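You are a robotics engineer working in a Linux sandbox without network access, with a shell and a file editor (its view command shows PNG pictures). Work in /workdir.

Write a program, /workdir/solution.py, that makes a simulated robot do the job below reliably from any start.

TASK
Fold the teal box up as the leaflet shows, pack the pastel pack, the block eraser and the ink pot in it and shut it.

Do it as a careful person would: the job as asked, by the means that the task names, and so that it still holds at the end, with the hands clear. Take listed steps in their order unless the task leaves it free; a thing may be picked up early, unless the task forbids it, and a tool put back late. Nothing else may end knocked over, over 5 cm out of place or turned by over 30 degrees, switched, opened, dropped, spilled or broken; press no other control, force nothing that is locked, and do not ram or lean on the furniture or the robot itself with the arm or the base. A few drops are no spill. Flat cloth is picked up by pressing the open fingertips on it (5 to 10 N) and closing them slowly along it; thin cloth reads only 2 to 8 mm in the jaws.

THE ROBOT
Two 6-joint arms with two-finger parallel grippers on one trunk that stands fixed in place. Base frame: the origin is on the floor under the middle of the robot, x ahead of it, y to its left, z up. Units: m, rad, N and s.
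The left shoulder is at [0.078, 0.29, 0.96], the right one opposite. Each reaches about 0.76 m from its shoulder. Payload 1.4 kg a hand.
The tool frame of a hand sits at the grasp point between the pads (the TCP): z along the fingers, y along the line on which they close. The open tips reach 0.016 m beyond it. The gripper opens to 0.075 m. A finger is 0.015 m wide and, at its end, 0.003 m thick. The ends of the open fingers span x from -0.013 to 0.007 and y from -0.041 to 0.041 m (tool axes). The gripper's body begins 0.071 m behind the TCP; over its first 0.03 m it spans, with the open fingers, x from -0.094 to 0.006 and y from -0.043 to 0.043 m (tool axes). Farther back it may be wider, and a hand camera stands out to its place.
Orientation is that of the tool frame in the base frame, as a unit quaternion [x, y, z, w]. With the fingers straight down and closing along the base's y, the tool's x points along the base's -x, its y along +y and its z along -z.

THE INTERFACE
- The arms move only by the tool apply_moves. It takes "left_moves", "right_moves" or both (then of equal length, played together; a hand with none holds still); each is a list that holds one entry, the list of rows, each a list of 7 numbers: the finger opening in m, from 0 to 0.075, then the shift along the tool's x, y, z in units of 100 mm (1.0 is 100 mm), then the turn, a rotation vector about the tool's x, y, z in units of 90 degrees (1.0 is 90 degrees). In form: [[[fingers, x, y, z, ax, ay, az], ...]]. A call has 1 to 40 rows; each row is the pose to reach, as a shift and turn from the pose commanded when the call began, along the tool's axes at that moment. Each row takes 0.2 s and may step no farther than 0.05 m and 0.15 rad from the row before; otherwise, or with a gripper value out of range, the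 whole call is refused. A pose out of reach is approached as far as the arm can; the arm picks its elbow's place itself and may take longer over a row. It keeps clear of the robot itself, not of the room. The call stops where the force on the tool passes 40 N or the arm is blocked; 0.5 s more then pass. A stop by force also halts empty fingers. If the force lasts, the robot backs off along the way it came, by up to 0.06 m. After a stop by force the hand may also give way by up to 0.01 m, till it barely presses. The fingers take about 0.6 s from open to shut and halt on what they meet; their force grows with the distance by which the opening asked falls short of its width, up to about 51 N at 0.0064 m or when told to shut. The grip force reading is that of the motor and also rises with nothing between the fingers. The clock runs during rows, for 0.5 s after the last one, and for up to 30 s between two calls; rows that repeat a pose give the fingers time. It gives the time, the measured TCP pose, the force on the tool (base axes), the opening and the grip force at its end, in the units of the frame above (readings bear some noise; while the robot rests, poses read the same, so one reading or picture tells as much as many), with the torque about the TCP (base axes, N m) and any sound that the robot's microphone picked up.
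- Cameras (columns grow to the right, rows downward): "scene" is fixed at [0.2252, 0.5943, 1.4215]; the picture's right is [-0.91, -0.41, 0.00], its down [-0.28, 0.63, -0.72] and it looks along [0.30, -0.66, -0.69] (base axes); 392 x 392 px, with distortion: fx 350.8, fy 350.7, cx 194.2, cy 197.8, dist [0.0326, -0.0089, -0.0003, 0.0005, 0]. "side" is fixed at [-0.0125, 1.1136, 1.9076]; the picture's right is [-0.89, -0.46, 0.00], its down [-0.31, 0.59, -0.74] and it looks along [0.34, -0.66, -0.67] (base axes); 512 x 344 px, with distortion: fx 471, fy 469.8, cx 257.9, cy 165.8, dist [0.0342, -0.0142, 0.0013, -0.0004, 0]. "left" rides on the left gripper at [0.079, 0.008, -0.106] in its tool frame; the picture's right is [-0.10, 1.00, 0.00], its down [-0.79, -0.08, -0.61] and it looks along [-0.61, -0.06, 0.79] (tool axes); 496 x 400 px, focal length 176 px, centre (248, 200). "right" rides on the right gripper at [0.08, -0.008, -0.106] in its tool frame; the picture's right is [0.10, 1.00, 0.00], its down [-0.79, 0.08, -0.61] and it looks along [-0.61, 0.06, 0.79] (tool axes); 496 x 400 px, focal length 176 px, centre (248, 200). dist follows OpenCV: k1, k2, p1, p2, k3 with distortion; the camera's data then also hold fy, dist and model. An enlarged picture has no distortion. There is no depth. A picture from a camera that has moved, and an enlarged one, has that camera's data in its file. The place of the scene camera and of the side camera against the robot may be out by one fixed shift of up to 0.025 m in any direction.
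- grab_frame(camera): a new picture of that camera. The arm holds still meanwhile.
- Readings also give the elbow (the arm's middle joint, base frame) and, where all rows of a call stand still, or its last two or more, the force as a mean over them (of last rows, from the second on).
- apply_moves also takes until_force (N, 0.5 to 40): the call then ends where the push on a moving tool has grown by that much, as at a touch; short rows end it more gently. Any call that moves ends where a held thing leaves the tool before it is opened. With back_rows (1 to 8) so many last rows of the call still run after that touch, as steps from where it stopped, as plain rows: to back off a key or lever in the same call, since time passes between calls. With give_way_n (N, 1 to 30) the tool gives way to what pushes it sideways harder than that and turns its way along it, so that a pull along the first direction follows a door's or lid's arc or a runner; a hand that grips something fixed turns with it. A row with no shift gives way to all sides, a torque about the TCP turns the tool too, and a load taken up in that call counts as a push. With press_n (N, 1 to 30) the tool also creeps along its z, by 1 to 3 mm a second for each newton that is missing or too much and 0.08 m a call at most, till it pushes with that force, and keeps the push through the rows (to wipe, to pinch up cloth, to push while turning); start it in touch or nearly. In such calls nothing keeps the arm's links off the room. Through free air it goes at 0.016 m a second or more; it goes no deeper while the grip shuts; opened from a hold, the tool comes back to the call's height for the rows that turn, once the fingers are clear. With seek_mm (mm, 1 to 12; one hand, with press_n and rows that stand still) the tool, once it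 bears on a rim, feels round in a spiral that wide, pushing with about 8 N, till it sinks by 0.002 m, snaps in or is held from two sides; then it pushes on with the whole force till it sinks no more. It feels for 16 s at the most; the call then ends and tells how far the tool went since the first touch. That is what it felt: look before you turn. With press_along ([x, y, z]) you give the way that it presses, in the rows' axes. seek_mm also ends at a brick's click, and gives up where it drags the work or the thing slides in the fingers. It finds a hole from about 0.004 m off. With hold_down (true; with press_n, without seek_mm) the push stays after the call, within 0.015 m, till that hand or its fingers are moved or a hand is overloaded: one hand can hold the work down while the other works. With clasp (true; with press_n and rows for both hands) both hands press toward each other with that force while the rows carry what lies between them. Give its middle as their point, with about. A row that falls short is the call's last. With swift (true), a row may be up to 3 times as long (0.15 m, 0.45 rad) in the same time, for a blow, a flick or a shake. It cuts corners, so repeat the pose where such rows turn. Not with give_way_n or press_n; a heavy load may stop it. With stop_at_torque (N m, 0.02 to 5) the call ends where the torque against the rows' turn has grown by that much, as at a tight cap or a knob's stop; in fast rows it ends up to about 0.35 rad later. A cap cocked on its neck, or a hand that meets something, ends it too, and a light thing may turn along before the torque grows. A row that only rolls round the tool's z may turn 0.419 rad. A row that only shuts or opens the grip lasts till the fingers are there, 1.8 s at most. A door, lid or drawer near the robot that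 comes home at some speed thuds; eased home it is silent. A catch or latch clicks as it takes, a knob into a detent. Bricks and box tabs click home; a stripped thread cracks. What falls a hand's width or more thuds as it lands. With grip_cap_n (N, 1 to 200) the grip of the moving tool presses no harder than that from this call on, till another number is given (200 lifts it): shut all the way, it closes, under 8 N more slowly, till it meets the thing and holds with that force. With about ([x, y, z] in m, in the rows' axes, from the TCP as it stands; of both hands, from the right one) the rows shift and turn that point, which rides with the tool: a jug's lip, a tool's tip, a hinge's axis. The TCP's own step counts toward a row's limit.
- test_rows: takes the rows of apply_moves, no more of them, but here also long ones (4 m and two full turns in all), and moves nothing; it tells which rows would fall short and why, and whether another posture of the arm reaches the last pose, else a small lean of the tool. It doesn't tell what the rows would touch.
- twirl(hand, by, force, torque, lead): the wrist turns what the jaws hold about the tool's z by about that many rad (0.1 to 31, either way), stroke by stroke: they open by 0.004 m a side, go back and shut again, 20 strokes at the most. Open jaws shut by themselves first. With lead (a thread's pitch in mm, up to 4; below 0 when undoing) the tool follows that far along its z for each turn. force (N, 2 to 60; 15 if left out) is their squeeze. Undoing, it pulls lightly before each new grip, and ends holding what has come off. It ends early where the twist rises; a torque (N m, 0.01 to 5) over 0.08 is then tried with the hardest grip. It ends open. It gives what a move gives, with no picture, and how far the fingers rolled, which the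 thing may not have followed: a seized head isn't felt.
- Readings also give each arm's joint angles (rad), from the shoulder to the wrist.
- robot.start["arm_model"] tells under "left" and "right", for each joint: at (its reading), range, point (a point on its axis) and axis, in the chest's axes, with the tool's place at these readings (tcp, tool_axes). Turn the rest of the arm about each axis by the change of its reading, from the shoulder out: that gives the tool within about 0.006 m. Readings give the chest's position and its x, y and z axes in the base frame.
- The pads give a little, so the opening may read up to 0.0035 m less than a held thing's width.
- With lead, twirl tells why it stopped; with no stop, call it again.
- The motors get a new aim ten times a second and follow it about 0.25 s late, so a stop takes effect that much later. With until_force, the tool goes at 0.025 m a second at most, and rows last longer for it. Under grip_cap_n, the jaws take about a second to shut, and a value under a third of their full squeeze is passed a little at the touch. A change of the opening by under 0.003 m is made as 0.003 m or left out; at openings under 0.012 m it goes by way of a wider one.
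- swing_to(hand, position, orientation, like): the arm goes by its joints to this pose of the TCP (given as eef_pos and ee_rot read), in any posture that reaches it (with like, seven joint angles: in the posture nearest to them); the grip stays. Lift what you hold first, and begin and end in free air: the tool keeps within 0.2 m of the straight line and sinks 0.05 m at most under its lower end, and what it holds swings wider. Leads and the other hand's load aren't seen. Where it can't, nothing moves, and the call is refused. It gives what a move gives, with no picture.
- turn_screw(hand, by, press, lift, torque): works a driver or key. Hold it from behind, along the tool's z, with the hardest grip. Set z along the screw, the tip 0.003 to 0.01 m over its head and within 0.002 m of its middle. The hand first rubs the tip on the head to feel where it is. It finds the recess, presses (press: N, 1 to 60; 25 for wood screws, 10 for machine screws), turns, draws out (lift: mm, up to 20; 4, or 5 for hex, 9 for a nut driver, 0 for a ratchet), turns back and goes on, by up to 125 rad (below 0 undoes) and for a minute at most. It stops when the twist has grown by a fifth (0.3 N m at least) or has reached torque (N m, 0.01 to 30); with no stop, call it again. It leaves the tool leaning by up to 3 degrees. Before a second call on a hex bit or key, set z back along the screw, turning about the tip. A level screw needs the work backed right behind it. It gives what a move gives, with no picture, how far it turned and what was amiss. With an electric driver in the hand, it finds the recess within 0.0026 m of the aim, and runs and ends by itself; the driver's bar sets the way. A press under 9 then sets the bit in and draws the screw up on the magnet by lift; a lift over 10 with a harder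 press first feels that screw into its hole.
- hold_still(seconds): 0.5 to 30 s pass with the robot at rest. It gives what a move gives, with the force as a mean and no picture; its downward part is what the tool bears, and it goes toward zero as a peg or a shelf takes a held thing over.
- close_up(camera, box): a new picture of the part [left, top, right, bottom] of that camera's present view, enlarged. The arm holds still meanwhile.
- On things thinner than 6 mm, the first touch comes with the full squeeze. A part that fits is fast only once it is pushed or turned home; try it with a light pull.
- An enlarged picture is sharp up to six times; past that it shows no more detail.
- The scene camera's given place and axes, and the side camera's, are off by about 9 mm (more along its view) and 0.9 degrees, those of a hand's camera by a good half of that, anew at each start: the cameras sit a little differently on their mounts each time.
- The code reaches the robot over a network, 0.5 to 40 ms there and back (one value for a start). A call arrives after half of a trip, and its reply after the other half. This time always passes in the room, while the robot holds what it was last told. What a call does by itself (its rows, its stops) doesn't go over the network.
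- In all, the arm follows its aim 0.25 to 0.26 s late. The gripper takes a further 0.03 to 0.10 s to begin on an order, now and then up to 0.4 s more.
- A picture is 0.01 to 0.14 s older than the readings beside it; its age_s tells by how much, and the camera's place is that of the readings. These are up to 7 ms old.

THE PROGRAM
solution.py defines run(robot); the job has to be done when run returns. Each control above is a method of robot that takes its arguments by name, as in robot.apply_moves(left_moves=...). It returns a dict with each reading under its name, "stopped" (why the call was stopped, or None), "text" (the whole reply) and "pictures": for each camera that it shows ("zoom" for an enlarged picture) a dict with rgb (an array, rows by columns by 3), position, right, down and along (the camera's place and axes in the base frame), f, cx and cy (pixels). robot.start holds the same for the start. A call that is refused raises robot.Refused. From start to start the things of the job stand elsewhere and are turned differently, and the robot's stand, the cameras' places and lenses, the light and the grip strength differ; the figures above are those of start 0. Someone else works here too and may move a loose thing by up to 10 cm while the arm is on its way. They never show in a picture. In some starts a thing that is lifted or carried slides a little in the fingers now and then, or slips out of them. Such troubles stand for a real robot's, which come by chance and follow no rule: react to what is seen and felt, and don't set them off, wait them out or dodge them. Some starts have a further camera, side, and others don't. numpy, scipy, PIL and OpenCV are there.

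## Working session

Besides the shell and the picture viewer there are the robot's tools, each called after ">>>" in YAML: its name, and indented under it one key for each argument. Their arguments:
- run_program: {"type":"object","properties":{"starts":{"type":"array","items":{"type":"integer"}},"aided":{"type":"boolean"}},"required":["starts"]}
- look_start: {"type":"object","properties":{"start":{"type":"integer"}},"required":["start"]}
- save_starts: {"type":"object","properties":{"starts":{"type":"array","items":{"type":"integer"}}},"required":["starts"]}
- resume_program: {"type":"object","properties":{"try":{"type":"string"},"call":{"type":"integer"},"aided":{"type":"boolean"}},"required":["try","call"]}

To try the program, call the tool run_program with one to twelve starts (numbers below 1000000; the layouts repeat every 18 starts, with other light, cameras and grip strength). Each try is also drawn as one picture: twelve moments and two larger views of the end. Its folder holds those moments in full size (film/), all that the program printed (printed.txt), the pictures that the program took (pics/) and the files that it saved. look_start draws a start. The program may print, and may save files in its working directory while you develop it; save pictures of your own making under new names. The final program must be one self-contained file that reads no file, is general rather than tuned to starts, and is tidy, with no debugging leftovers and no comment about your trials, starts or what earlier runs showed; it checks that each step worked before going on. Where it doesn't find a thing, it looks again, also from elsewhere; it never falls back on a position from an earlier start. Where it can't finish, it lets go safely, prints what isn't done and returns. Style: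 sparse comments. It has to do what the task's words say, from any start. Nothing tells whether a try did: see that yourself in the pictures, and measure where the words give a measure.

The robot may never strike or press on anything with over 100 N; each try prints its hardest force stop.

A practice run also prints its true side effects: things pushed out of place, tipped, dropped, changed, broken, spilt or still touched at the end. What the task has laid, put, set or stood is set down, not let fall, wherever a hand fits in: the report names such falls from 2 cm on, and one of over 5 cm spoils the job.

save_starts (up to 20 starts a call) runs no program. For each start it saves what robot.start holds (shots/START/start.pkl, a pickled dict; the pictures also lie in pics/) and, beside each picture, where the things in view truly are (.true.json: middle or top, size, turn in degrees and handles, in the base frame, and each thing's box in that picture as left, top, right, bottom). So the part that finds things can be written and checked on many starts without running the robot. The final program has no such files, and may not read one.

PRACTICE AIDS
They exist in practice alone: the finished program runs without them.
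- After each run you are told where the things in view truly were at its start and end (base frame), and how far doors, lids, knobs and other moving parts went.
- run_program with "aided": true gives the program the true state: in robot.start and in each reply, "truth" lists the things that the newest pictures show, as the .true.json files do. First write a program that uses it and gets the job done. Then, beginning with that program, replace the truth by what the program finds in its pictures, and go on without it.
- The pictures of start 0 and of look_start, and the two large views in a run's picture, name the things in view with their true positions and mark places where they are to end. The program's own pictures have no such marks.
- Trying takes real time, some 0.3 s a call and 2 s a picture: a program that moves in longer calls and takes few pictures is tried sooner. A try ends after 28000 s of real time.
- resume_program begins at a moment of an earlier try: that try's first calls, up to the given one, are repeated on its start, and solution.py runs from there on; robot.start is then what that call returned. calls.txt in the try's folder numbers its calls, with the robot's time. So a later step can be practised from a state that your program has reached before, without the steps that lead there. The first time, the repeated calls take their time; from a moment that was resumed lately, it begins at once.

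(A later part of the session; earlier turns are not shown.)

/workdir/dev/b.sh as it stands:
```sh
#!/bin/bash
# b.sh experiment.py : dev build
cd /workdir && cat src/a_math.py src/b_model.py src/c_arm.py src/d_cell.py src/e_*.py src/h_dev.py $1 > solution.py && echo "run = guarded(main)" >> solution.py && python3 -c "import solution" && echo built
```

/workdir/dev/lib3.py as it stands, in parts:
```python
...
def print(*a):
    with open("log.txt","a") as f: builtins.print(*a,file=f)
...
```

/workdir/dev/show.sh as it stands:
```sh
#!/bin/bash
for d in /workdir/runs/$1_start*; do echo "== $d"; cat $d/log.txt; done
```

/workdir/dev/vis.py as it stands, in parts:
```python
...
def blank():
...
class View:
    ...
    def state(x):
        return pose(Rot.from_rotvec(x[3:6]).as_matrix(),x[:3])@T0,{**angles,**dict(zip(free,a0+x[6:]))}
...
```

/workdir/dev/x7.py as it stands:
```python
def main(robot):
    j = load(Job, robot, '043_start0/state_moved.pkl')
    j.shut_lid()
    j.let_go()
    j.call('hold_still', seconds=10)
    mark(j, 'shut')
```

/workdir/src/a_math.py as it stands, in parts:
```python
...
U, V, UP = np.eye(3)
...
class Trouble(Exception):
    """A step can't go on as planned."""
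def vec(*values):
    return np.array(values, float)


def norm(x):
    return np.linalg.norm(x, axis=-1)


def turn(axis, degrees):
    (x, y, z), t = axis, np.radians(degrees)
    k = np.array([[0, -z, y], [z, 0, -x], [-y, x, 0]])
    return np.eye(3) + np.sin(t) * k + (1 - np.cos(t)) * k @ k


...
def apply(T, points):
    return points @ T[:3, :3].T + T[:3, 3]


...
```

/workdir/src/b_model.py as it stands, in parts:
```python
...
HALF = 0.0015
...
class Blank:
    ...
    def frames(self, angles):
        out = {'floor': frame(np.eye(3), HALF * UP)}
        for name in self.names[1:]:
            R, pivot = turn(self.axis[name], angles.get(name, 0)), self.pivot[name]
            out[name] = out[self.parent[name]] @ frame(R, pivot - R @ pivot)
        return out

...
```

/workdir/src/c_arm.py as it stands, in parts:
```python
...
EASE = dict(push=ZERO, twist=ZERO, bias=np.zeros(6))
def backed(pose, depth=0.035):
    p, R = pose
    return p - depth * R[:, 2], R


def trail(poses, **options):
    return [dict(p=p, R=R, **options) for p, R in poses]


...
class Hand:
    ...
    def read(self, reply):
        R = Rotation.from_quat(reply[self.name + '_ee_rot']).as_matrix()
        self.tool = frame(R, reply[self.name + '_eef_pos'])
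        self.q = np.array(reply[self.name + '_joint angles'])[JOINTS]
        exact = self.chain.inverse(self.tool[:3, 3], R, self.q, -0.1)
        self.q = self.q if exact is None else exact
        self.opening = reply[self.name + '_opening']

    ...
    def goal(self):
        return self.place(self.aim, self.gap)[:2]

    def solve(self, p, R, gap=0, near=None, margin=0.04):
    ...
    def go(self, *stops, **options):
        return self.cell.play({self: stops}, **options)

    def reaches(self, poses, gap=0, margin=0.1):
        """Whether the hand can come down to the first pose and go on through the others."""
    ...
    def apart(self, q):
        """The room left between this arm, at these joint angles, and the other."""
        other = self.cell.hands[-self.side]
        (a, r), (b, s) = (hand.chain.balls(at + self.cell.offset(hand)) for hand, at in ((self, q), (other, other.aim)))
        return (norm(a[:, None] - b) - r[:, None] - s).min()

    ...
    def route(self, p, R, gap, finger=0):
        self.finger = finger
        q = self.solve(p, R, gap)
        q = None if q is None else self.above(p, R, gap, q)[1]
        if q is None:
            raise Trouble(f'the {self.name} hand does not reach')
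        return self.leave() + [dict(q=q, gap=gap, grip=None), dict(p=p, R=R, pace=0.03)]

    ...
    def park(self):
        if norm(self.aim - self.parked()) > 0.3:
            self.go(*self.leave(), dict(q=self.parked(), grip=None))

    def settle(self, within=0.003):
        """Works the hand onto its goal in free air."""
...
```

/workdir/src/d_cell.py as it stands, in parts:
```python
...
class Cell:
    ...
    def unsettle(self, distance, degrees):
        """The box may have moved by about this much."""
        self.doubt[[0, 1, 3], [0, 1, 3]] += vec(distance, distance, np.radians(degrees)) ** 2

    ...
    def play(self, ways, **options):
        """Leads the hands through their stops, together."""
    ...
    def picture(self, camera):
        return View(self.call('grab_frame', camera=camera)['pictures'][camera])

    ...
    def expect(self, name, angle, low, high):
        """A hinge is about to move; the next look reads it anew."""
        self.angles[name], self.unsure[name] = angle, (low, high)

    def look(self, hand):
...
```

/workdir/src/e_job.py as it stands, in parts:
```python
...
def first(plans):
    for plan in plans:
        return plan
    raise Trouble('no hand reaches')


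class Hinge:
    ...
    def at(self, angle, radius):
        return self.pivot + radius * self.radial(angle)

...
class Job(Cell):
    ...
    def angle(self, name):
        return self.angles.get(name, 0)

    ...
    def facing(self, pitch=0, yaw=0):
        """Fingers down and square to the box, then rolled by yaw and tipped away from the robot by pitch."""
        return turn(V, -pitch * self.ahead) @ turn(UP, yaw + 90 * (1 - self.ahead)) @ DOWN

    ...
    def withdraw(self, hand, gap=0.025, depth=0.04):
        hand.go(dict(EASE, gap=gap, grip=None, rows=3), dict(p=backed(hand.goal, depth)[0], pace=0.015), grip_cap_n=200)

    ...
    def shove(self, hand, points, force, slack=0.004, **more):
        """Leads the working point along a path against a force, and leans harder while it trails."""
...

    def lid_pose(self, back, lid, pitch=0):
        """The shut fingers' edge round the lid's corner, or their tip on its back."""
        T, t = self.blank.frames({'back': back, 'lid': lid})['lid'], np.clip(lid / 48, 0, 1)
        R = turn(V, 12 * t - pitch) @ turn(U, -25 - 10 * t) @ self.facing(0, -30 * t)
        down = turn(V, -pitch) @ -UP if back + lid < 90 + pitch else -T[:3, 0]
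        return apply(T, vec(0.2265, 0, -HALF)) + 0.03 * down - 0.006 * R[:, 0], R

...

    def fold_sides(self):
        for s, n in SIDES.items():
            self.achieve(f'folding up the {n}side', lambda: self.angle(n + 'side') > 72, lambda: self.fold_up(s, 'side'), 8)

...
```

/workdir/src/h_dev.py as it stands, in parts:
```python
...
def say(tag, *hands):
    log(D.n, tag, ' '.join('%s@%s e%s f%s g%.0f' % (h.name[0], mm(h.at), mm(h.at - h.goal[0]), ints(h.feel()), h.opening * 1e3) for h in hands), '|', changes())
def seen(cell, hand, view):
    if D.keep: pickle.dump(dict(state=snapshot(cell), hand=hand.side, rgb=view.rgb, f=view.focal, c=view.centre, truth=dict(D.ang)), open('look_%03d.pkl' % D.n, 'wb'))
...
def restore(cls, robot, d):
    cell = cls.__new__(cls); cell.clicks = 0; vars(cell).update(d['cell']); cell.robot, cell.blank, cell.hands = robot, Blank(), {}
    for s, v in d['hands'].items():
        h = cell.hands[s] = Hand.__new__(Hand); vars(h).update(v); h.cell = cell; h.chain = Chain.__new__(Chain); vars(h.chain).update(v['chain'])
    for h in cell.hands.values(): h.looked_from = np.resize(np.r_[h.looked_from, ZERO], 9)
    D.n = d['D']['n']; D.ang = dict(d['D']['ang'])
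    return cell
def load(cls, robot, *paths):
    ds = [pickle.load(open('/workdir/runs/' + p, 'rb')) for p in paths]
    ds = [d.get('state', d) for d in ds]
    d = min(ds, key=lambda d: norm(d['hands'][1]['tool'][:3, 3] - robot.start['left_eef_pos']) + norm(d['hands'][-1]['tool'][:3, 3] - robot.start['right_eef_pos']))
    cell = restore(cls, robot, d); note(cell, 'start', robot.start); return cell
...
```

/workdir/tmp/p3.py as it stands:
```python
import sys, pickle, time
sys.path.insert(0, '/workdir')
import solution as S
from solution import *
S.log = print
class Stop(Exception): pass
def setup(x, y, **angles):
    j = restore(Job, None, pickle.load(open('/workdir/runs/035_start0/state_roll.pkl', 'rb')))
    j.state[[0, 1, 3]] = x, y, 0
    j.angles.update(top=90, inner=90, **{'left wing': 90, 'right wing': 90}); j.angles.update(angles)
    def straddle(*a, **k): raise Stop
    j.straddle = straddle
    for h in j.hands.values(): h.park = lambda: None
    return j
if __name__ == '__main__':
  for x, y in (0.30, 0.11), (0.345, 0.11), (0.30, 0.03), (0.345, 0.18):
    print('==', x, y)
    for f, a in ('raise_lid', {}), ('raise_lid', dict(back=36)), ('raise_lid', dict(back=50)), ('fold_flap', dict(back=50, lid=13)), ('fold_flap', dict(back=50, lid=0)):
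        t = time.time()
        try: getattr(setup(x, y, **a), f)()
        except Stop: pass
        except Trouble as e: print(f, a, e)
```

```bash
cd /workdir
cd tmp && cat > p11.py <<'E'
from p3 import *
def ld(f):
    d = pickle.load(open('/workdir/runs/' + f, 'rb')); return restore(Job, None, d.get('state', d))
x = 0.36
for rl, rv in (30, -0.035), (38, -0.045):
 for yaw, lean, v in (0, 25, 0), (0, 40, 0), (0, 40, 0.02), (-30, 30, 0), (-30, 40, 0), (-50, 30, 0), (-50, 40, 0), (-90, 25, 0), (-90, 40, 0):
  j = ld('042_start0/state_flap.pkl'); l, r = j.hands[1], j.hands[-1]
  j.state[[0,1,3]] = x, 0.11, 0
  slant = turn(V, -27)
  R, spot = slant @ turn(U, rl) @ j.facing(0, 90), vec(-0.0561, rv, 0.047) - slant @ UP * 0.009
  r.finger = -1; l.finger = 0
  r.aim = r.solve(spot, R, 0.019)
  def pose(back, lid, pitch):
    R, T = turn(V, -pitch) @ turn(U, -lean) @ j.facing(0, yaw), j.blank.frames({'back': back, 'lid': lid})['lid']
    down = turn(V, -pitch) @ -UP if back + lid < 90 + pitch else -T[:3, 0]
    return apply(T, vec(0.2265, v, -HALF)) + 0.025 * down - 0.006 * R[:, 0], R
  def ap(*a):
    q = l.solve(*pose(*a), margin=0.1)
    return None if q is None else round(l.apart(q) * 1e3)
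  print(rl, yaw, lean, v, 'hook', [p for p in range(-6, 30, 3) if l.reaches([pose(40, 0, p)], 0, 0.12)][:1], [(lid, p, ap(90, lid, p)) for lid, p in ((0, 35), (17, 40), (30, 42), (45, 45), (45, 20), (60, 10), (80, -10))])
E
python3 p11.py
```

```text
30 0 25 0 hook [6] [(0, 35, 43), (17, 40, 27), (30, 42, 25), (45, 45, 11), (45, 20, 30), (60, 10, 31), (80, -10, 29)]
30 0 40 0 hook [3] [(0, 35, 67), (17, 40, 53), (30, 42, 48), (45, 45, 33), (45, 20, 53), (60, 10, 53), (80, -10, 52)]
30 0 40 0.02 hook [3] [(0, 35, 85), (17, 40, 73), (30, 42, 61), (45, 45, 50), (45, 20, 72), (60, 10, 71), (80, -10, 69)]
30 -30 30 0 hook [3] [(0, 35, 74), (17, 40, 37), (30, 42, 17), (45, 45, -3), (45, 20, 28), (60, 10, 32), (80, -10, 44)]
30 -30 40 0 hook [0] [(0, 35, 84), (17, 40, 50), (30, 42, 33), (45, 45, 9), (45, 20, 41), (60, 10, 42), (80, -10, 52)]
30 -50 30 0 hook [3] [(0, 35, 64), (17, 40, 27), (30, 42, -1), (45, 45, -23), (45, 20, 19), (60, 10, 22), (80, -10, 33)]
30 -50 40 0 hook [0] [(0, 35, 75), (17, 40, 33), (30, 42, 7), (45, 45, -12), (45, 20, 29), (60, 10, 32), (80, -10, 43)]
30 -90 25 0 hook [-3] [(0, 35, 26), (17, 40, -9), (30, 42, -28), (45, 45, -33), (45, 20, -24), (60, 10, -15), (80, -10, 8)]
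30 -90 40 0 hook [-6] [(0, 35, 32), (17, 40, 0), (30, 42, -10), (45, 45, -12), (45, 20, -11), (60, 10, -4), (80, -10, 19)]
38 0 25 0 hook [6] [(0, 35, 66), (17, 40, 54), (30, 42, 49), (45, 45, 34), (45, 20, 58), (60, 10, 57), (80, -10, 55)]
38 0 40 0 hook [3] [(0, 35, 92), (17, 40, 81), (30, 42, 75), (45, 45, 57), (45, 20, 79), (60, 10, 73), (80, -10, 65)]
38 0 40 0.02 hook [3] [(0, 35, 110), (17, 40, 100), (30, 42, 91), (45, 45, 74), (45, 20, 92), (60, 10, 86), (80, -10, 80)]
38 -30 30 0 hook [3] [(0, 35, 89), (17, 40, 58), (30, 42, 40), (45, 45, 19), (45, 20, 51), (60, 10, 49), (80, -10, 58)]
38 -30 40 0 hook [0] [(0, 35, 103), (17, 40, 75), (30, 42, 56), (45, 45, 37), (45, 20, 66), (60, 10, 62), (80, -10, 61)]
38 -50 30 0 hook [3] [(0, 35, 78), (17, 40, 38), (30, 42, 15), (45, 45, -1), (45, 20, 34), (60, 10, 40), (80, -10, 50)]
38 -50 40 0 hook [0] [(0, 35, 88), (17, 40, 51), (30, 42, 31), (45, 45, 19), (45, 20, 48), (60, 10, 54), (80, -10, 58)]
38 -90 25 0 hook [-3] [(0, 35, 32), (17, 40, 3), (30, 42, -6), (45, 45, -17), (45, 20, -8), (60, 10, -1), (80, -10, 15)]
38 -90 40 0 hook [-6] [(0, 35, 51), (17, 40, 27), (30, 42, 21), (45, 45, 12), (45, 20, 19), (60, 10, 24), (80, -10, 35)]
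```

```bash
cd /workdir && python3 - <<'E'
s = open('src/e_job.py').read()
a = s.index('    def lid_pose(self'); b = s.index('    def fold_sides(self):')
new = '''    def lid_pose(self, back, lid, least):
        """The shut fingers' edge on the lid's corner, so aslant that it keeps the box down; at last their tip on the lid."""
        T = self.blank.frames({'back': back, 'lid': lid})['lid']
        pitch = np.interp(back + lid, (50, 90, 130, 170), (least, 36, 46, 5))
        R = turn(V, -pitch) @ turn(U, -38) @ self.facing()
        down = turn(V, -pitch) @ -UP if back + lid < 90 + pitch else -T[:3, 0]
        return apply(T, vec(0.2265, 0.02, -HALF)) + 0.028 * down - 0.006 * R[:, 0], R

    def shoehorn(self):
        """Straddles the front wall aslant: the near finger stops the box, the far one leads the flap in."""
        hand, slant = self.hands[-1], turn(V, -27)
        R, spot = slant @ turn(U, 33) @ self.facing(0, 90), vec(-0.0561, -0.035, 0.047) - slant @ UP * 0.008
        self.hands[1].park()
        hand.go(*hand.route(spot + vec(0.008, 0, 0.035), R, 0.036, -1))
        hand.settle()
        self.look(hand)
        hand.go(dict(p=spot + vec(0.008, 0, 0.035), R=R), dict(p=spot + 0.008 * U, pace=0.01))
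        hand.settle(0.002)
        hand.go(dict(p=spot, gap=0.019, rows=4))
        hand.settle(0.002)
        return hand

    def shut_lid(self):
        hand, horn = self.hands[1], self.shoehorn()

        def way(least):
            lid = self.angle('lid')
            poses = [self.lid_pose(back, lid, least) for back in np.linspace(self.angle('back'), 90 - lid, 8)]
            behind = poses[0][0] + 0.012 * U, poses[0][1]
            return [backed(behind, 0.05), behind] + poses

        def lower(force, *angles):
            for lid in angles:
                p, R = self.lid_pose(90, lid, least)
                self.shove(hand, [p], force, R=R)
                say('lid %d' % lid, hand, horn)  #D

        hand.finger = 0
        least = first(p for p in range(0, 30, 3) if hand.reaches(way(p), 0, 0.1))
        hand.go(*hand.route(*way(least)[0], 0))
        hand.settle()
        self.look(horn)
        stops = trail(way(least), pace=0.008)
        self.expect('back', 90, 25, 92)
        self.expect('lid', 40, 0, 92)
        hand.go(stops[1], dict(stops[2], pace=0.004, push=-U), *stops[3:])
        say('upright', hand)  #D
        lower(2.5, 12, 24, 40)
        self.look(horn)
        self.expect('lid', 90, 0, 92)
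        lower(1.5, 50, 58, 66, 73, 79)
        self.withdraw(horn, 0.019, 0.05)
        say('free', hand)  #D
        hand.go(dict(p=self.lid_pose(90, 90, least)[0], pace=0.004))
        for force in 4, 8, 14:
            if hand.at[2] < 0.04:  #D
                raise Trouble('no lid')  #D
            hand.go(dict(push=-force * UP, rows=3))
            say('press %d' % force, hand)  #D
        hand.go(dict(EASE, rows=3), dict(p=hand.goal[0] + 0.05 * UP, pace=0.005))
        say('off', hand)  #D

'''
s = s[:a] + new + s[b:]
open('src/e_job.py', 'w').write(s)
E
dev/b.sh dev/x7.py
```

```text
built
```

>>> resume_program:
  try: "043_start0"
  call: 304
  aided: true

```text
start 0: the program ran to its end; ended at 648 s after 21 calls; force stops 0; side effects: kit box front is still touched; kit box inner is still touched; kit box lid is still touched; picture: runs/048_start0/film.png
truly, at the start (base frame, m): teal box middle [0.411, 0.104, 0.741], turned -85.0 degrees; pastel pack middle [0.433, -0.11, 0.748], turned -36.0 degrees; teal box inside top [0.413, 0.104, 0.743], turned -85.0 degrees; block eraser middle [0.319, -0.12, 0.748], turned 38.0 degrees; ink pot middle [0.638, -0.056, 0.755], turned 167.0 degrees; teal box wall top middle [0.301, 0.094, 0.741], turned to -0.0 degrees (shut 90.0, open 0.0); teal box front wall middle [0.326, 0.096, 0.741], turned to -0.0 degrees (shut 90.0, open 0.0); teal box inner wall middle [0.276, 0.092, 0.741], turned to 0.0 degrees (shut 90.0, open 0.0); teal box left front ear middle [0.313, 0.219, 0.741], turned to -0.0 degrees (shut 90.0, open 0.0); teal box right front ear middle [0.334, -0.026, 0.741], turned to -0.0 degrees (shut 90.0, open 0.0); teal box left side middle [0.4, 0.227, 0.741], turned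 to 0.0 degrees (shut 90.0, open 0.0); teal box right side middle [0.422, -0.019, 0.741], turned to 0.0 degrees (shut 90.0, open 0.0); teal box back wall middle [0.496, 0.111, 0.741], turned to -0.0 degrees (shut 90.0, open 0.0); teal box left back ear middle [0.485, 0.234, 0.741], turned to 0.0 degrees (shut 90.0, open 0.0); teal box right back ear middle [0.506, -0.011, 0.741], turned to 0.0 degrees (shut 90.0, open 0.0); teal box lid middle [0.577, 0.118, 0.741], turned to -0.0 degrees (shut 90.0, open 0.0)
truly, at the end (base frame, m): teal box middle [0.341, 0.127, 0.745], turned -73.0 degrees; pastel pack middle [0.433, -0.11, 0.748], turned -36.0 degrees; teal box inside top [0.342, 0.127, 0.747], turned -73.0 degrees; block eraser middle [0.319, -0.12, 0.748], turned 38.0 degrees; ink pot middle [0.638, -0.056, 0.755], turned 167.0 degrees; teal box lid middle [0.364, 0.134, 0.838], turned to 34.3 degrees (shut 90.0, open 0.0); teal box wall top middle [0.28, 0.108, 0.785], turned to 80.0 degrees (shut 90.0, open 0.0); teal box right front ear middle [0.303, 0.037, 0.764], turned to 89.5 degrees (shut 90.0, open 0.0); teal box front wall middle [0.278, 0.108, 0.763], turned to 89.4 degrees (shut 90.0, open 0.0); teal box inner wall middle [0.285, 0.11, 0.765], turned to 98.9 degrees (shut 90.0, open 0.0); teal box lid flap middle [0.315, 0.119, 0.876], turned to 79.4 degrees (shut 90.0, open 0.0); teal box left lid wing middle [0.322, 0.222, 0.831], turned to 90.7 degrees (shut 90.0, open 0.0); teal box right side middle [0.369, 0.029, 0.767], turned to 89.2 degrees (shut 90.0, open 0.0); teal box right lid wing middle [0.378, 0.041, 0.831], turned to 103.2 degrees (shut 90.0, open 0.0); teal box back wall middle [0.401, 0.145, 0.77], turned to 90.6 degrees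 (shut 90.0, open 0.0); teal box left back ear middle [0.375, 0.218, 0.77], turned to 90.1 degrees (shut 90.0, open 0.0)
truly, parts that move: teal box wall top turns from 90 (shut) to 0 (open) degrees: -0 at the start, -0 to 80 on the way, 80 at the end; teal box front wall turns from 90 (shut) to 0 (open) degrees: -0 at the start, -0 to 89.4 on the way, 89.4 at the end; teal box inner wall turns from 90 (shut) to 0 (open) degrees: 0 at the start, 0 to 98.9 on the way, 98.9 at the end; teal box left front ear turns from 90 (shut) to 0 (open) degrees: -0 at the start, -0 to -0 on the way, -0 at the end; teal box right front ear turns from 90 (shut) to 0 (open) degrees: -0 at the start, -0 to 89.5 on the way, 89.5 at the end; teal box left side turns from 90 (shut) to 0 (open) degrees: 0 at the start, 0 to 89.4 on the way, 89.4 at the end; teal box right side turns from 90 (shut) to 0 (open) degrees: 0 at the start, 0 to 89.2 on the way, 89.2 at the end; teal box back wall turns from 90 (shut) to 0 (open) degrees: -0 at the start, -0 to 90.6 on the way, 90.6 at the end
```

```bash
cd /workdir && dev/show.sh 048
```

```text
== /workdir/runs/048_start0
310 look r 106 0.83 top 89(80) inner 89(99) | box 0.354 0.119 3 t0 top 80 front 89 inner 99 LFE 90 RFE 90 LS 89 RS 89 back 35 LBE 87 RBE 86 LW 91 RW 103 flap 79
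320 look r 142 0.84 top 89(80) inner 89(99) | 
321 upright l@68,21,138 e-19,1,-6 f0,-1,-1 g0 | box 0.347 0.120 10 t4 back 88 LBE 89 lid 7
322 lid 12 l@47,19,138 e-16,-1,-5 f0,-1,-2 g0 r@-55,-37,38 e-3,-1,-2 f1,0,0 g18 | box 0.347 0.121 11 t5 back 91 lid 12
323 lid 24 l@31,20,134 e-9,0,-3 f1,-1,-2 g0 r@-55,-37,38 e-3,-1,-2 f1,0,0 g18 | box 0.345 0.123 13 t5 lid 20
324 lid 40 l@8,21,120 e-5,1,-2 f2,-3,-4 g0 r@-55,-38,38 e-3,-1,-1 f1,0,-1 g18 | box 0.341 0.127 17 t3 lid 34
325 look r 75 0.45 LBE 86(90) top 89(80) inner 89(99) lid 92(34) | 
TROUBLE the box is not seen where it should be 325 
```

```bash
cd /workdir && cat tmp/refit.py | head -30
```

```text
# re-fit saved looks: re.py runs/024_start17/look_006.pkl ...
import sys,pickle,os,time
exec(''.join(open('/workdir/src/'+f).read() for f in('a_math.py','b_model.py','c_arm.py','d_cell.py','h_dev.py')))
fs=[os.path.abspath(f) for f in sys.argv[1:]]; os.chdir('/workdir/tmp/o'); log=print
for f in fs:
    d=pickle.load(open(f,'rb')); c=restore(Cell,None,d['state']); D.ang=d['truth']; D.said=dict(D.ang)
    if not hasattr(c,'leeway'): c.leeway={k:3 for k in c.angles}
    v=View(dict(rgb=d['rgb'],f=d['f'],cx=d['c'][0]+.5,cy=d['c'][1]+.5,right=U,down=V,along=UP,position=ZERO)); h=c.hands[d['hand']]
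    if 'ranges' in d: c.unsure=d['ranges'] or {}
    c.picture=lambda n: v; D.keep=False; t=time.time()
    try: c.look(h)
    except Trouble as e: print(e)
    print('   %.1fs'%(time.time()-t), c.state[:4])
```

View /workdir/runs/048_start0/fit_325.jpg

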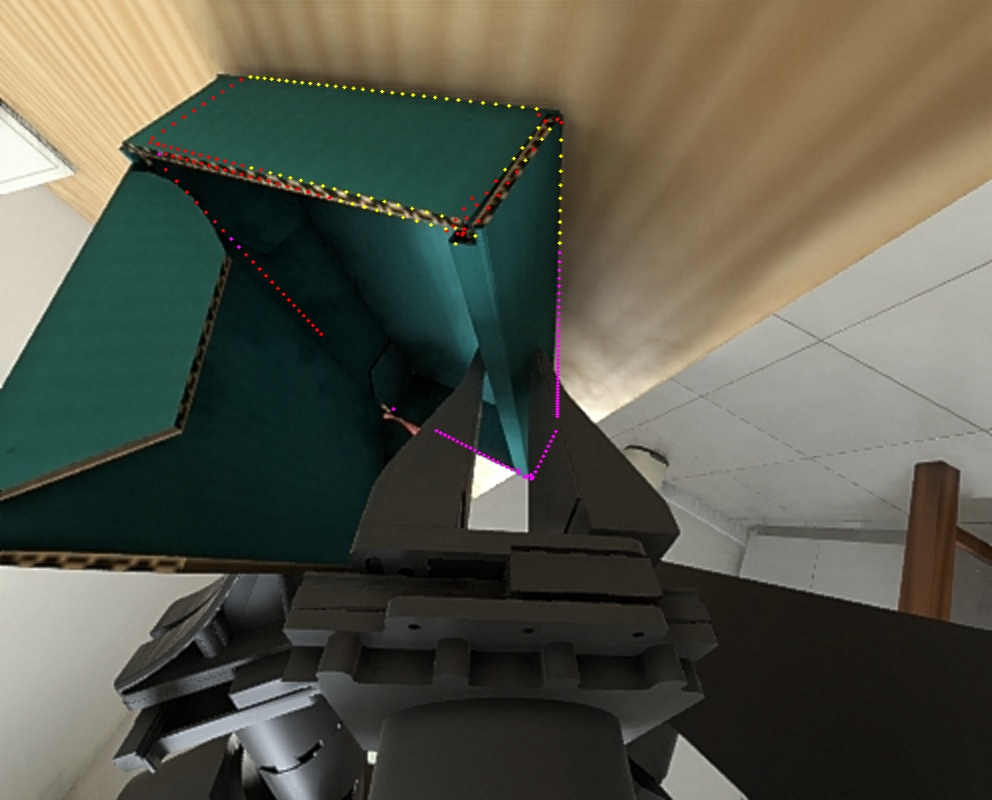

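```bash
cd /workdir && sed -e "s/    if 'ranges' in d.*/    c.expect('back', 90, 86, 92); c.expect('lid', 35, 20, 50); c.unsettle(0.008, 8)/" tmp/refit.py > tmp/refit3.py && python3 tmp/refit3.py runs/048_start0/look_325.pkl; python3 -c "
import pickle; d=pickle.load(open('/workdir/runs/048_start0/look_320.pkl','rb')); print(d['state']['cell']['state'][:4])"
```

```text
325 look r 96 0.39 LBE 86(90) top 89(80) inner 89(99) back 82(91) lid 31(34) | 
the box is not seen where it should be
   4.4s [0.367 0.112 0.737 0.01 ]
[0.36678932 0.11215848 0.73707253 0.01124909]
```

```bash
cd /workdir && python3 - <<'E'
s = open('src/e_job.py').read()
s = s.replace('''        pitch = np.interp(back + lid, (50, 90, 130, 170), (least, 36, 46, 5))
        R = turn(V, -pitch) @ turn(U, -38) @ self.facing()
''', '''        pitch = np.interp(back + lid, (50, 90, 122, 150, 170), (least, 36, 42, 15, 0))
        R = turn(V, -pitch) @ turn(U, -np.interp(lid, (20, 50), (25, 38))) @ self.facing()
''').replace("vec(0.2265, 0.02, -HALF)) + 0.028", "vec(0.2265, 0, -HALF)) + 0.028")
s = s.replace("turn(U, 33) @ self.facing(0, 90), vec(-0.0561, -0.035", "turn(U, 38) @ self.facing(0, 90), vec(-0.0561, -0.032")
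s = s.replace('''        lower(2.5, 12, 24, 40)
        self.look(horn)
        self.expect('lid', 90, 0, 92)
        lower(1.5, 50, 58, 66, 73, 79)
''', '''        lower(2, 12, 24, 38)
        lower(1.5, 50, 58, 66, 73, 79)
''').replace("say('lid %d' % lid, hand, horn)  #D", "say('lid %d apart %.0f' % (lid, hand.apart(hand.q) * 1e3), hand, horn)  #D")
open('src/e_job.py', 'w').write(s)
E
dev/b.sh dev/x7.py
```

```text
built
```

>>> resume_program:
  try: "043_start0"
  call: 304
  aided: true

```text
start 0: the program ran to its end; ended at 652 s after 25 calls; force stops 0; side effects: kit box front is still touched; kit box roll is still touched; kit box inner is still touched; kit box lid is still touched; kit box flap is still touched; picture: runs/049_start0/film.png
truly, at the start (base frame, m): teal box middle [0.411, 0.104, 0.741], turned -85.0 degrees; pastel pack middle [0.433, -0.11, 0.748], turned -36.0 degrees; teal box inside top [0.413, 0.104, 0.743], turned -85.0 degrees; block eraser middle [0.319, -0.12, 0.748], turned 38.0 degrees; ink pot middle [0.638, -0.056, 0.755], turned 167.0 degrees; teal box wall top middle [0.301, 0.094, 0.741], turned to -0.0 degrees (shut 90.0, open 0.0); teal box front wall middle [0.326, 0.096, 0.741], turned to -0.0 degrees (shut 90.0, open 0.0); teal box inner wall middle [0.276, 0.092, 0.741], turned to 0.0 degrees (shut 90.0, open 0.0); teal box left front ear middle [0.313, 0.219, 0.741], turned to -0.0 degrees (shut 90.0, open 0.0); teal box right front ear middle [0.334, -0.026, 0.741], turned to -0.0 degrees (shut 90.0, open 0.0); teal box left side middle [0.4, 0.227, 0.741], turned to 0.0 degrees (shut 90.0, open 0.0); teal box right side middle [0.422, -0.019, 0.741], turned to 0.0 degrees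 (shut 90.0, open 0.0); teal box back wall middle [0.496, 0.111, 0.741], turned to -0.0 degrees (shut 90.0, open 0.0); teal box left back ear middle [0.485, 0.234, 0.741], turned to 0.0 degrees (shut 90.0, open 0.0); teal box right back ear middle [0.506, -0.011, 0.741], turned to 0.0 degrees (shut 90.0, open 0.0); teal box lid middle [0.577, 0.118, 0.741], turned to -0.0 degrees (shut 90.0, open 0.0)
truly, at the end (base frame, m): teal box middle [0.341, 0.129, 0.741], turned -75.0 degrees; pastel pack middle [0.433, -0.11, 0.748], turned -36.0 degrees; teal box inside top [0.343, 0.129, 0.743], turned -75.0 degrees; block eraser middle [0.319, -0.12, 0.748], turned 38.0 degrees; ink pot middle [0.638, -0.056, 0.755], turned 167.0 degrees; teal box lid middle [0.352, 0.132, 0.813], turned to 60.9 degrees (shut 90.0, open 0.0); teal box wall top middle [0.282, 0.113, 0.785], turned to 80.0 degrees (shut 90.0, open 0.0); teal box right front ear middle [0.302, 0.041, 0.763], turned to 89.5 degrees (shut 90.0, open 0.0); teal box front wall middle [0.279, 0.112, 0.763], turned to 89.4 degrees (shut 90.0, open 0.0); teal box inner wall middle [0.286, 0.114, 0.765], turned to 98.9 degrees (shut 90.0, open 0.0); teal box lid flap middle [0.295, 0.116, 0.826], turned to 90.1 degrees (shut 90.0, open 0.0); teal box back wall middle [0.403, 0.145, 0.763], turned to 90.6 degrees (shut 90.0, open 0.0); teal box right lid wing middle [0.367, 0.039, 0.8], turned to 103.2 degrees (shut 90.0, open 0.0); teal box right side middle [0.368, 0.03, 0.763], turned to 89.2 degrees (shut 90.0, open 0.0); teal box right back ear middle [0.42, 0.07, 0.763], turned to 90.1 degrees (shut 90.0, open 0.0); teal box left lid wing middle [0.318, 0.222, 0.8], turned to 90.7 degrees (shut 90.0, open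 0.0)
truly, parts that move: teal box wall top turns from 90 (shut) to 0 (open) degrees: -0 at the start, -0 to 80 on the way, 80 at the end; teal box front wall turns from 90 (shut) to 0 (open) degrees: -0 at the start, -0 to 89.4 on the way, 89.4 at the end; teal box inner wall turns from 90 (shut) to 0 (open) degrees: 0 at the start, 0 to 98.9 on the way, 98.9 at the end; teal box left front ear turns from 90 (shut) to 0 (open) degrees: -0 at the start, -0 to -0 on the way, -0 at the end; teal box right front ear turns from 90 (shut) to 0 (open) degrees: -0 at the start, -0 to 89.5 on the way, 89.5 at the end; teal box left side turns from 90 (shut) to 0 (open) degrees: 0 at the start, 0 to 89.4 on the way, 89.4 at the end; teal box right side turns from 90 (shut) to 0 (open) degrees: 0 at the start, 0 to 89.2 on the way, 89.2 at the end; teal box back wall turns from 90 (shut) to 0 (open) degrees: -0 at the start, -0 to 90.6 on the way, 90.6 at the end
```

```bash
cd /workdir && dev/show.sh 049
```

```text
== /workdir/runs/049_start0
310 look r 78 0.82 top 89(80) inner 89(99) | box 0.354 0.119 3 t0 top 80 front 89 inner 99 LFE 90 RFE 90 LS 89 RS 89 back 35 LBE 87 RBE 86 LW 91 RW 103 flap 79
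314 look r 135 0.85 top 89(80) inner 89(99) | 
315 upright l@86,1,144 e-2,1,-1 f0,-1,-1 g0 | box 0.353 0.119 5 t3 back 85 RBE 89 lid 7
316 lid 12 apart 44 l@59,0,142 e-4,0,-1 f0,-1,-1 g0 r@-54,-33,40 e0,0,-1 f1,0,0 g18 | box 0.353 0.119 5 t4 back 91 lid 12
317 lid 24 apart 42 l@37,-2,137 e-2,-2,0 f0,0,-1 g0 r@-54,-33,40 e-1,0,-1 f1,0,0 g18 | box 0.353 0.120 6 t4 lid 23
319 lid 38 apart 52 l@14,0,119 e0,0,-2 f-3,0,-1 g0 r@-55,-34,39 e-2,-1,-1 f1,0,0 g18 | box 0.350 0.123 9 t7 LBE 90 lid 35
320 lid 50 apart 61 l@6,2,106 e6,2,-1 f-2,1,1 g0 r@-55,-34,39 e-2,-1,-1 f1,1,-1 g19 | box 0.342 0.129 15 t1 lid 45
321 lid 58 apart 61 l@-6,0,95 e1,0,-1 f-2,1,0 g0 r@-55,-34,39 e-2,-1,-1 f1,1,-1 g19 | box 0.342 0.129 15 t0 lid 56
324 lid 66 apart 63 l@-11,-1,86 e2,-1,2 f-3,0,-5 g0 r@-55,-34,39 e-2,-1,-1 f1,1,-1 g19 | lid 61 flap 90
328 lid 73 apart 62 l@-8,-4,81 e9,-4,7 f-5,-3,-16 g0 r@-56,-34,39 e-2,-1,-1 f1,1,-1 g18 | 
TROUBLE the hand is held back 329 
```

```bash
cd /workdir
python3 - <<'E'
s = open('src/e_job.py').read()
a = s.index('    def lid_pose(self'); b = s.index('    def fold_sides(self):')
new = '''    def lid_pose(self, back, lid, least=0):
        """The shut fingers' edge on the lid's corner, so aslant that it keeps the box down; at last their tip on the lid."""
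        T = self.blank.frames({'back': back, 'lid': lid})['lid']
        pitch = np.interp(back + lid, (50, 90, 130, 142, 159, 180), (least, 36, 48, 48, 25, 10))
        R = turn(V, -pitch) @ turn(U, -np.interp(lid, (15, 40), (25, 38))) @ self.facing()
        down = R[:, 2] / norm(R[::2, 2])
        down = down if back + lid < 90 + pitch else down[1] * V - T[:3, 0]
        return apply(T, vec(0.2265, 0.013, -HALF)) + 0.028 * down - 0.006 * R[:, 0], R

    def flap_spot(self, lid, flap):
        p = apply(self.blank.frames({'back': 90, 'lid': lid, 'flap': flap})['flap'], vec(0.248, -0.03, -0.004))
        return np.maximum(p, vec(-1, -1, 0.053))

    def shut_lid(self):
        """The left hand pulls the lid over. The right one stops the box from sliding, then tucks the flap in."""
        hand, helper = self.hands[1], self.hands[-1]
        R, stop = turn(V, -27) @ turn(U, 38) @ self.facing(0, 90), vec(-0.071, -0.028, 0.033)

        def way(least):
            lid = self.angle('lid')
            poses = [self.lid_pose(back, lid, least) for back in np.linspace(self.angle('back'), 90 - lid, 8)]
            behind = poses[0][0] + 0.012 * U, poses[0][1]
            return [backed(behind, 0.05), behind] + poses

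        def lower(force, *angles):
            for lid in angles:
                p, R = self.lid_pose(90, lid)
                self.shove(hand, [p], force, R=R)
                say('lid %d apart %.0f' % (lid, hand.apart(hand.q) * 1e3), hand, helper)  #D

        hand.finger = 0
        hand.park()
        helper.go(*helper.route(stop + vec(-0.008, 0, 0.03), R, 0))
        least = first(p for p in range(0, 30, 3) if hand.reaches(way(p), 0, 0.1))
        hand.go(*hand.route(*way(least)[0], 0))
        hand.settle()
        self.look(helper)
        helper.go(dict(p=stop - 0.006 * U, R=R, pace=0.01), dict(p=stop))
        helper.settle(0.002)
        stops = trail(way(least), pace=0.008)
        self.expect('back', 90, 25, 92)
        self.expect('lid', 55, 0, 92)
        hand.go(stops[1], dict(stops[2], pace=0.004, push=-U), *stops[3:])
        say('upright', hand)  #D
        lower(2, 12, 24, 36)
        lower(1.5, 48, 58)
        helper.go(dict(p=stop - 0.008 * U), dict(p=self.flap_spot(69, 60) - 0.004 * U, pace=0.01))
        helper.settle()
        self.expect('back', 90, 86, 92)
        self.expect('lid', 56, 40, 70)
        self.unsettle(0.008, 6)
        self.look(helper)
        short = 58 - self.angle('lid')
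        helper.go(dict(p=self.flap_spot(69, 60) - 0.004 * U, R=R))
        lower(1.5, 64, 69)
        hand.settle(0.002)
        self.expect('lid', 69, 55, 80)
        self.look(helper)
        self.expect('lid', 90, 0, 92)
        self.expect('flap', 90, 60, 110)
        self.shove(helper, [self.flap_spot(69, a) for a in (75, 92, 108)], 2, 0.003)
        say('tucked', hand, helper)  #D
        for lid in 74, 79:
            self.play({hand: trail([self.lid_pose(90, lid)], pace=0.004, push=-3 * UP), helper: [dict(p=self.flap_spot(lid, 108))]})
            say('down', hand, helper)  #D
        self.withdraw(helper, 0, 0.05)
        say('free', hand)  #D
        hand.go(dict(p=self.lid_pose(90, 90)[0], pace=0.004))
        for force in 4, 8, 14:
            if hand.at[2] < 0.04:  #D
                raise Trouble('no lid')  #D
            hand.go(dict(push=-force * UP, rows=3))
            say('press %d' % force, hand)  #D
        hand.go(dict(EASE, rows=3), dict(p=hand.goal[0] + 0.05 * UP, pace=0.005))
        say('off', hand)  #D

'''
s = s[:a] + new + s[b:]
open('src/e_job.py', 'w').write(s)
E
dev/b.sh dev/x7.py
```

```text
built
```

>>> resume_program:
  try: "043_start0"
  call: 304
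  aided: true

```text
start 0: the program ran to its end; ended at 656 s after 23 calls; force stops 0; side effects: kit box lid is still touched; kit box flap is still touched; picture: runs/050_start0/film.png
truly, at the start (base frame, m): teal box middle [0.411, 0.104, 0.741], turned -85.0 degrees; pastel pack middle [0.433, -0.11, 0.748], turned -36.0 degrees; teal box inside top [0.413, 0.104, 0.743], turned -85.0 degrees; block eraser middle [0.319, -0.12, 0.748], turned 38.0 degrees; ink pot middle [0.638, -0.056, 0.755], turned 167.0 degrees; teal box wall top middle [0.301, 0.094, 0.741], turned to -0.0 degrees (shut 90.0, open 0.0); teal box front wall middle [0.326, 0.096, 0.741], turned to -0.0 degrees (shut 90.0, open 0.0); teal box inner wall middle [0.276, 0.092, 0.741], turned to 0.0 degrees (shut 90.0, open 0.0); teal box left front ear middle [0.313, 0.219, 0.741], turned to -0.0 degrees (shut 90.0, open 0.0); teal box right front ear middle [0.334, -0.026, 0.741], turned to -0.0 degrees (shut 90.0, open 0.0); teal box left side middle [0.4, 0.227, 0.741], turned to 0.0 degrees (shut 90.0, open 0.0); teal box right side middle [0.422, -0.019, 0.741], turned to 0.0 degrees (shut 90.0, open 0.0); teal box back wall middle [0.496, 0.111, 0.741], turned to -0.0 degrees (shut 90.0, open 0.0); teal box left back ear middle [0.485, 0.234, 0.741], turned to 0.0 degrees (shut 90.0, open 0.0); teal box right back ear middle [0.506, -0.011, 0.741], turned to 0.0 degrees (shut 90.0, open 0.0); teal box lid middle [0.577, 0.118, 0.741], turned to -0.0 degrees (shut 90.0, open 0.0)
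truly, at the end (base frame, m): teal box middle [0.222, 0.093, 0.741], turned -66.0 degrees; pastel pack middle [0.433, -0.11, 0.748], turned -36.0 degrees; teal box inside top [0.224, 0.093, 0.743], turned -66.0 degrees; block eraser middle [0.319, -0.12, 0.748], turned 38.0 degrees; ink pot middle [0.638, -0.056, 0.755], turned 167.0 degrees; teal box lid middle [0.28, 0.119, 0.84], turned to 36.6 degrees (shut 90.0, open 0.0); teal box right lid wing middle [0.303, 0.028, 0.839], turned to 103.2 degrees (shut 90.0, open 0.0); teal box lid flap middle [0.25, 0.107, 0.895], turned to 80.4 degrees (shut 90.0, open 0.0); teal box back wall middle [0.288, 0.122, 0.763], turned to 67.4 degrees (shut 90.0, open 0.0); teal box right back ear middle [0.309, 0.047, 0.765], turned to 87.7 degrees (shut 90.0, open 0.0); teal box right side middle [0.262, 0.0, 0.764], turned to 89.2 degrees (shut 90.0, open 0.0); teal box wall top middle [0.165, 0.068, 0.783], turned to 80.0 degrees (shut 90.0, open 0.0); teal box inner wall middle [0.169, 0.07, 0.763], turned to 98.9 degrees (shut 90.0, open 0.0); teal box right front ear middle [0.196, 0.0, 0.763], turned to 89.5 degrees (shut 90.0, open 0.0); teal box front wall middle [0.163, 0.067, 0.761], turned to 89.4 degrees (shut 90.0, open 0.0); teal box left lid wing middle [0.227, 0.202, 0.837], turned to 90.7 degrees (shut 90.0, open 0.0)
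truly, parts that move: teal box wall top turns from 90 (shut) to 0 (open) degrees: -0 at the start, -0 to 80 on the way, 80 at the end; teal box front wall turns from 90 (shut) to 0 (open) degrees: -0 at the start, -0 to 89.4 on the way, 89.4 at the end; teal box inner wall turns from 90 (shut) to 0 (open) degrees: 0 at the start, 0 to 98.9 on the way, 98.9 at the end; teal box left front ear turns from 90 (shut) to 0 (open) degrees: -0 at the start, -0 to -0 on the way, -0 at the end; teal box right front ear turns from 90 (shut) to 0 (open) degrees: -0 at the start, -0 to 89.5 on the way, 89.5 at the end; teal box left side turns from 90 (shut) to 0 (open) degrees: 0 at the start, 0 to 89.4 on the way, 89.4 at the end; teal box right side turns from 90 (shut) to 0 (open) degrees: 0 at the start, 0 to 89.2 on the way, 89.2 at the end; teal box back wall turns from 90 (shut) to 0 (open) degrees: -0 at the start, -0 to 90.6 on the way, 67.4 at the end
```

```bash
cd /workdir && dev/show.sh 050
```

```text
== /workdir/runs/050_start0
311 look r 100 0.85 top 89(80) inner 89(99) | box 0.354 0.119 3 t0 top 80 front 89 inner 99 LFE 90 RFE 90 LS 89 RS 89 back 35 LBE 87 RBE 86 LW 91 RW 103 flap 79
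316 upright l@83,1,142 e-5,1,-3 f0,0,0 g0 | box 0.353 0.119 5 t5 back 86 LBE 89 lid 7
317 lid 12 apart 42 l@57,0,142 e-6,0,-2 f0,-1,-2 g0 r@-71,-28,32 e0,0,-1 f0,0,0 g0 | box 0.354 0.120 5 t6 back 91 lid 12
318 lid 24 apart 41 l@37,-4,137 e-3,-1,-1 f0,-1,-2 g0 r@-72,-28,31 e-1,0,-2 f0,0,0 g0 | box 0.354 0.120 5 t7 lid 22
319 lid 36 apart 45 l@14,-8,124 e-5,0,-3 f1,-1,-2 g0 r@-72,-29,31 e-1,-1,-2 f0,0,0 g0 | box 0.354 0.120 6 t8 lid 36
321 lid 48 apart 30 l@1,-9,109 e0,0,-2 f-4,2,1 g0 r@-72,-29,31 e-1,-1,-2 f0,0,1 g0 | box 0.348 0.124 9 t0 RBE 90 lid 48
322 lid 58 apart 32 l@-4,-8,100 e4,1,2 f-3,2,1 g0 r@-72,-29,30 e-1,-1,-3 f0,0,1 g0 | lid 55
325 look r 53 0.68 RBE 85(89) LBE 86(90) top 89(80) inner 89(99) back 92(89) lid 56(42) | box 0.309 0.121 14 t0 back 89 lid 42
   >> 327 left hand out of reach, approached as far as the arm can: row 4 (row 4: the arm would meet the robot's body; short by 0.007 m and 0.035 rad)
TROUBLE a move was cut short 327 box 0.222 0.093 24 t1 back 67 RBE 88 lid 37
```

```bash
cd /workdir && python3 - <<'E'
s = open('src/e_job.py').read()
a = s.index("        lower(1.5, 48, 58)\n"); b = s.index("        self.shove(helper, [self.flap_spot(69, a)")
new = '''        hand.go(*trail((self.lid_pose(90, lid) for lid in (48, 58, 65)), pace=0.006, bias=np.zeros(6), push=-1.5 * UP))
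        say('65', hand, helper)  #D
        hand.go(*trail([self.lid_pose(90, 69)], pace=0.004))
        for _ in range(3):
            say('69', hand, helper)  #D
            high = (hand.at - self.lid_pose(90, 69)[0]) @ turn(V, 21) @ UP * 0 + (hand.at - self.lid_pose(90, 69)[0]) @ vec(0.36, 0, 0.93)
            if abs(high) < 0.0015:
                break
            hand.go(dict(p=hand.goal[0] - high * UP))
        seen(self, helper, self.picture('right')); seen(self, hand, self.picture('left'))  #D
        self.expect('lid', 90, 0, 92)
        self.expect('flap', 90, 60, 110)
        helper.go(dict(p=stop - 0.004 * U), dict(p=self.flap_spot(69, 60) - 0.004 * U, pace=0.01))
        helper.settle(0.002)
        say('up', hand, helper)  #D
'''
new = new.replace(" @ turn(V, 21) @ UP * 0 + (hand.at - self.lid_pose(90, 69)[0])", "")
s = s[:a] + new + s[b:]
open('src/e_job.py', 'w').write(s)
E
dev/b.sh dev/x7.py
```

```text
built
```

>>> resume_program:
  try: "043_start0"
  call: 304
  aided: true

```text
start 0: the program ran to its end; ended at 683 s after 36 calls; force stops 0; side effects: none; picture: runs/051_start0/film.png
truly, at the start (base frame, m): teal box middle [0.411, 0.104, 0.741], turned -85.0 degrees; pastel pack middle [0.433, -0.11, 0.748], turned -36.0 degrees; teal box inside top [0.413, 0.104, 0.743], turned -85.0 degrees; block eraser middle [0.319, -0.12, 0.748], turned 38.0 degrees; ink pot middle [0.638, -0.056, 0.755], turned 167.0 degrees; teal box wall top middle [0.301, 0.094, 0.741], turned to -0.0 degrees (shut 90.0, open 0.0); teal box front wall middle [0.326, 0.096, 0.741], turned to -0.0 degrees (shut 90.0, open 0.0); teal box inner wall middle [0.276, 0.092, 0.741], turned to 0.0 degrees (shut 90.0, open 0.0); teal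 box left front ear middle [0.313, 0.219, 0.741], turned to -0.0 degrees (shut 90.0, open 0.0); teal box right front ear middle [0.334, -0.026, 0.741], turned to -0.0 degrees (shut 90.0, open 0.0); teal box left side middle [0.4, 0.227, 0.741], turned to 0.0 degrees (shut 90.0, open 0.0); teal box right side middle [0.422, -0.019, 0.741], turned to 0.0 degrees (shut 90.0, open 0.0); teal box back wall middle [0.496, 0.111, 0.741], turned to -0.0 degrees (shut 90.0, open 0.0); teal box left back ear middle [0.485, 0.234, 0.741], turned to 0.0 degrees (shut 90.0, open 0.0); teal box right back ear middle [0.506, -0.011, 0.741], turned to 0.0 degrees (shut 90.0, open 0.0); teal box lid middle [0.577, 0.118, 0.741], turned to -0.0 degrees (shut 90.0, open 0.0)
truly, at the end (base frame, m): teal box middle [0.354, 0.134, 0.741], turned -77.0 degrees; pastel pack middle [0.433, -0.11, 0.748], turned -36.0 degrees; teal box inside top [0.356, 0.135, 0.743], turned -77.0 degrees; block eraser middle [0.319, -0.12, 0.748], turned 38.0 degrees; ink pot middle [0.638, -0.056, 0.755], turned 167.0 degrees; teal box left lid wing middle [0.393, 0.242, 0.832], turned to 90.7 degrees (shut 90.0, open 0.0); folded red t-shirt middle [0.445, 0.42, 0.771], turned -89.0 degrees; teal box left side middle [0.331, 0.234, 0.763], turned to 89.3 degrees (shut 90.0, open 0.0); teal box lid flap middle [0.408, 0.147, 0.905], turned to 21.4 degrees (shut 90.0, open 0.0); folded red t-shirt middle [0.455, 0.424, 0.75], turned -91.0 degrees; teal box left back ear middle [0.397, 0.223, 0.763], turned to 87.2 degrees (shut 90.0, open 0.0); teal box lid middle [0.43, 0.151, 0.833], turned to 51.1 degrees (shut 90.0, open 0.0); teal box wall top middle [0.294, 0.121, 0.785], turned to 80.1 degrees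 (shut 90.0, open 0.0); teal box inner wall middle [0.298, 0.122, 0.765], turned to 98.8 degrees (shut 90.0, open 0.0); teal box front wall middle [0.291, 0.12, 0.763], turned to 89.4 degrees (shut 90.0, open 0.0); teal box back wall middle [0.43, 0.151, 0.758], turned to 51.5 degrees (shut 90.0, open 0.0)
truly, parts that move: teal box wall top turns from 90 (shut) to 0 (open) degrees: -0 at the start, -0 to 80.1 on the way, 80.1 at the end; teal box front wall turns from 90 (shut) to 0 (open) degrees: -0 at the start, -0 to 89.5 on the way, 89.4 at the end; teal box inner wall turns from 90 (shut) to 0 (open) degrees: 0 at the start, 0 to 98.9 on the way, 98.8 at the end; teal box left front ear turns from 90 (shut) to 0 (open) degrees: -0 at the start, -0 to -0 on the way, -0 at the end; teal box right front ear turns from 90 (shut) to 0 (open) degrees: -0 at the start, -0 to 89.5 on the way, 89.5 at the end; teal box left side turns from 90 (shut) to 0 (open) degrees: 0 at the start, 0 to 89.4 on the way, 89.3 at the end; teal box right side turns from 90 (shut) to 0 (open) degrees: 0 at the start, 0 to 89.2 on the way, 89.2 at the end; teal box back wall turns from 90 (shut) to 0 (open) degrees: -0 at the start, -0 to 90.6 on the way, 51.5 at the end
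```

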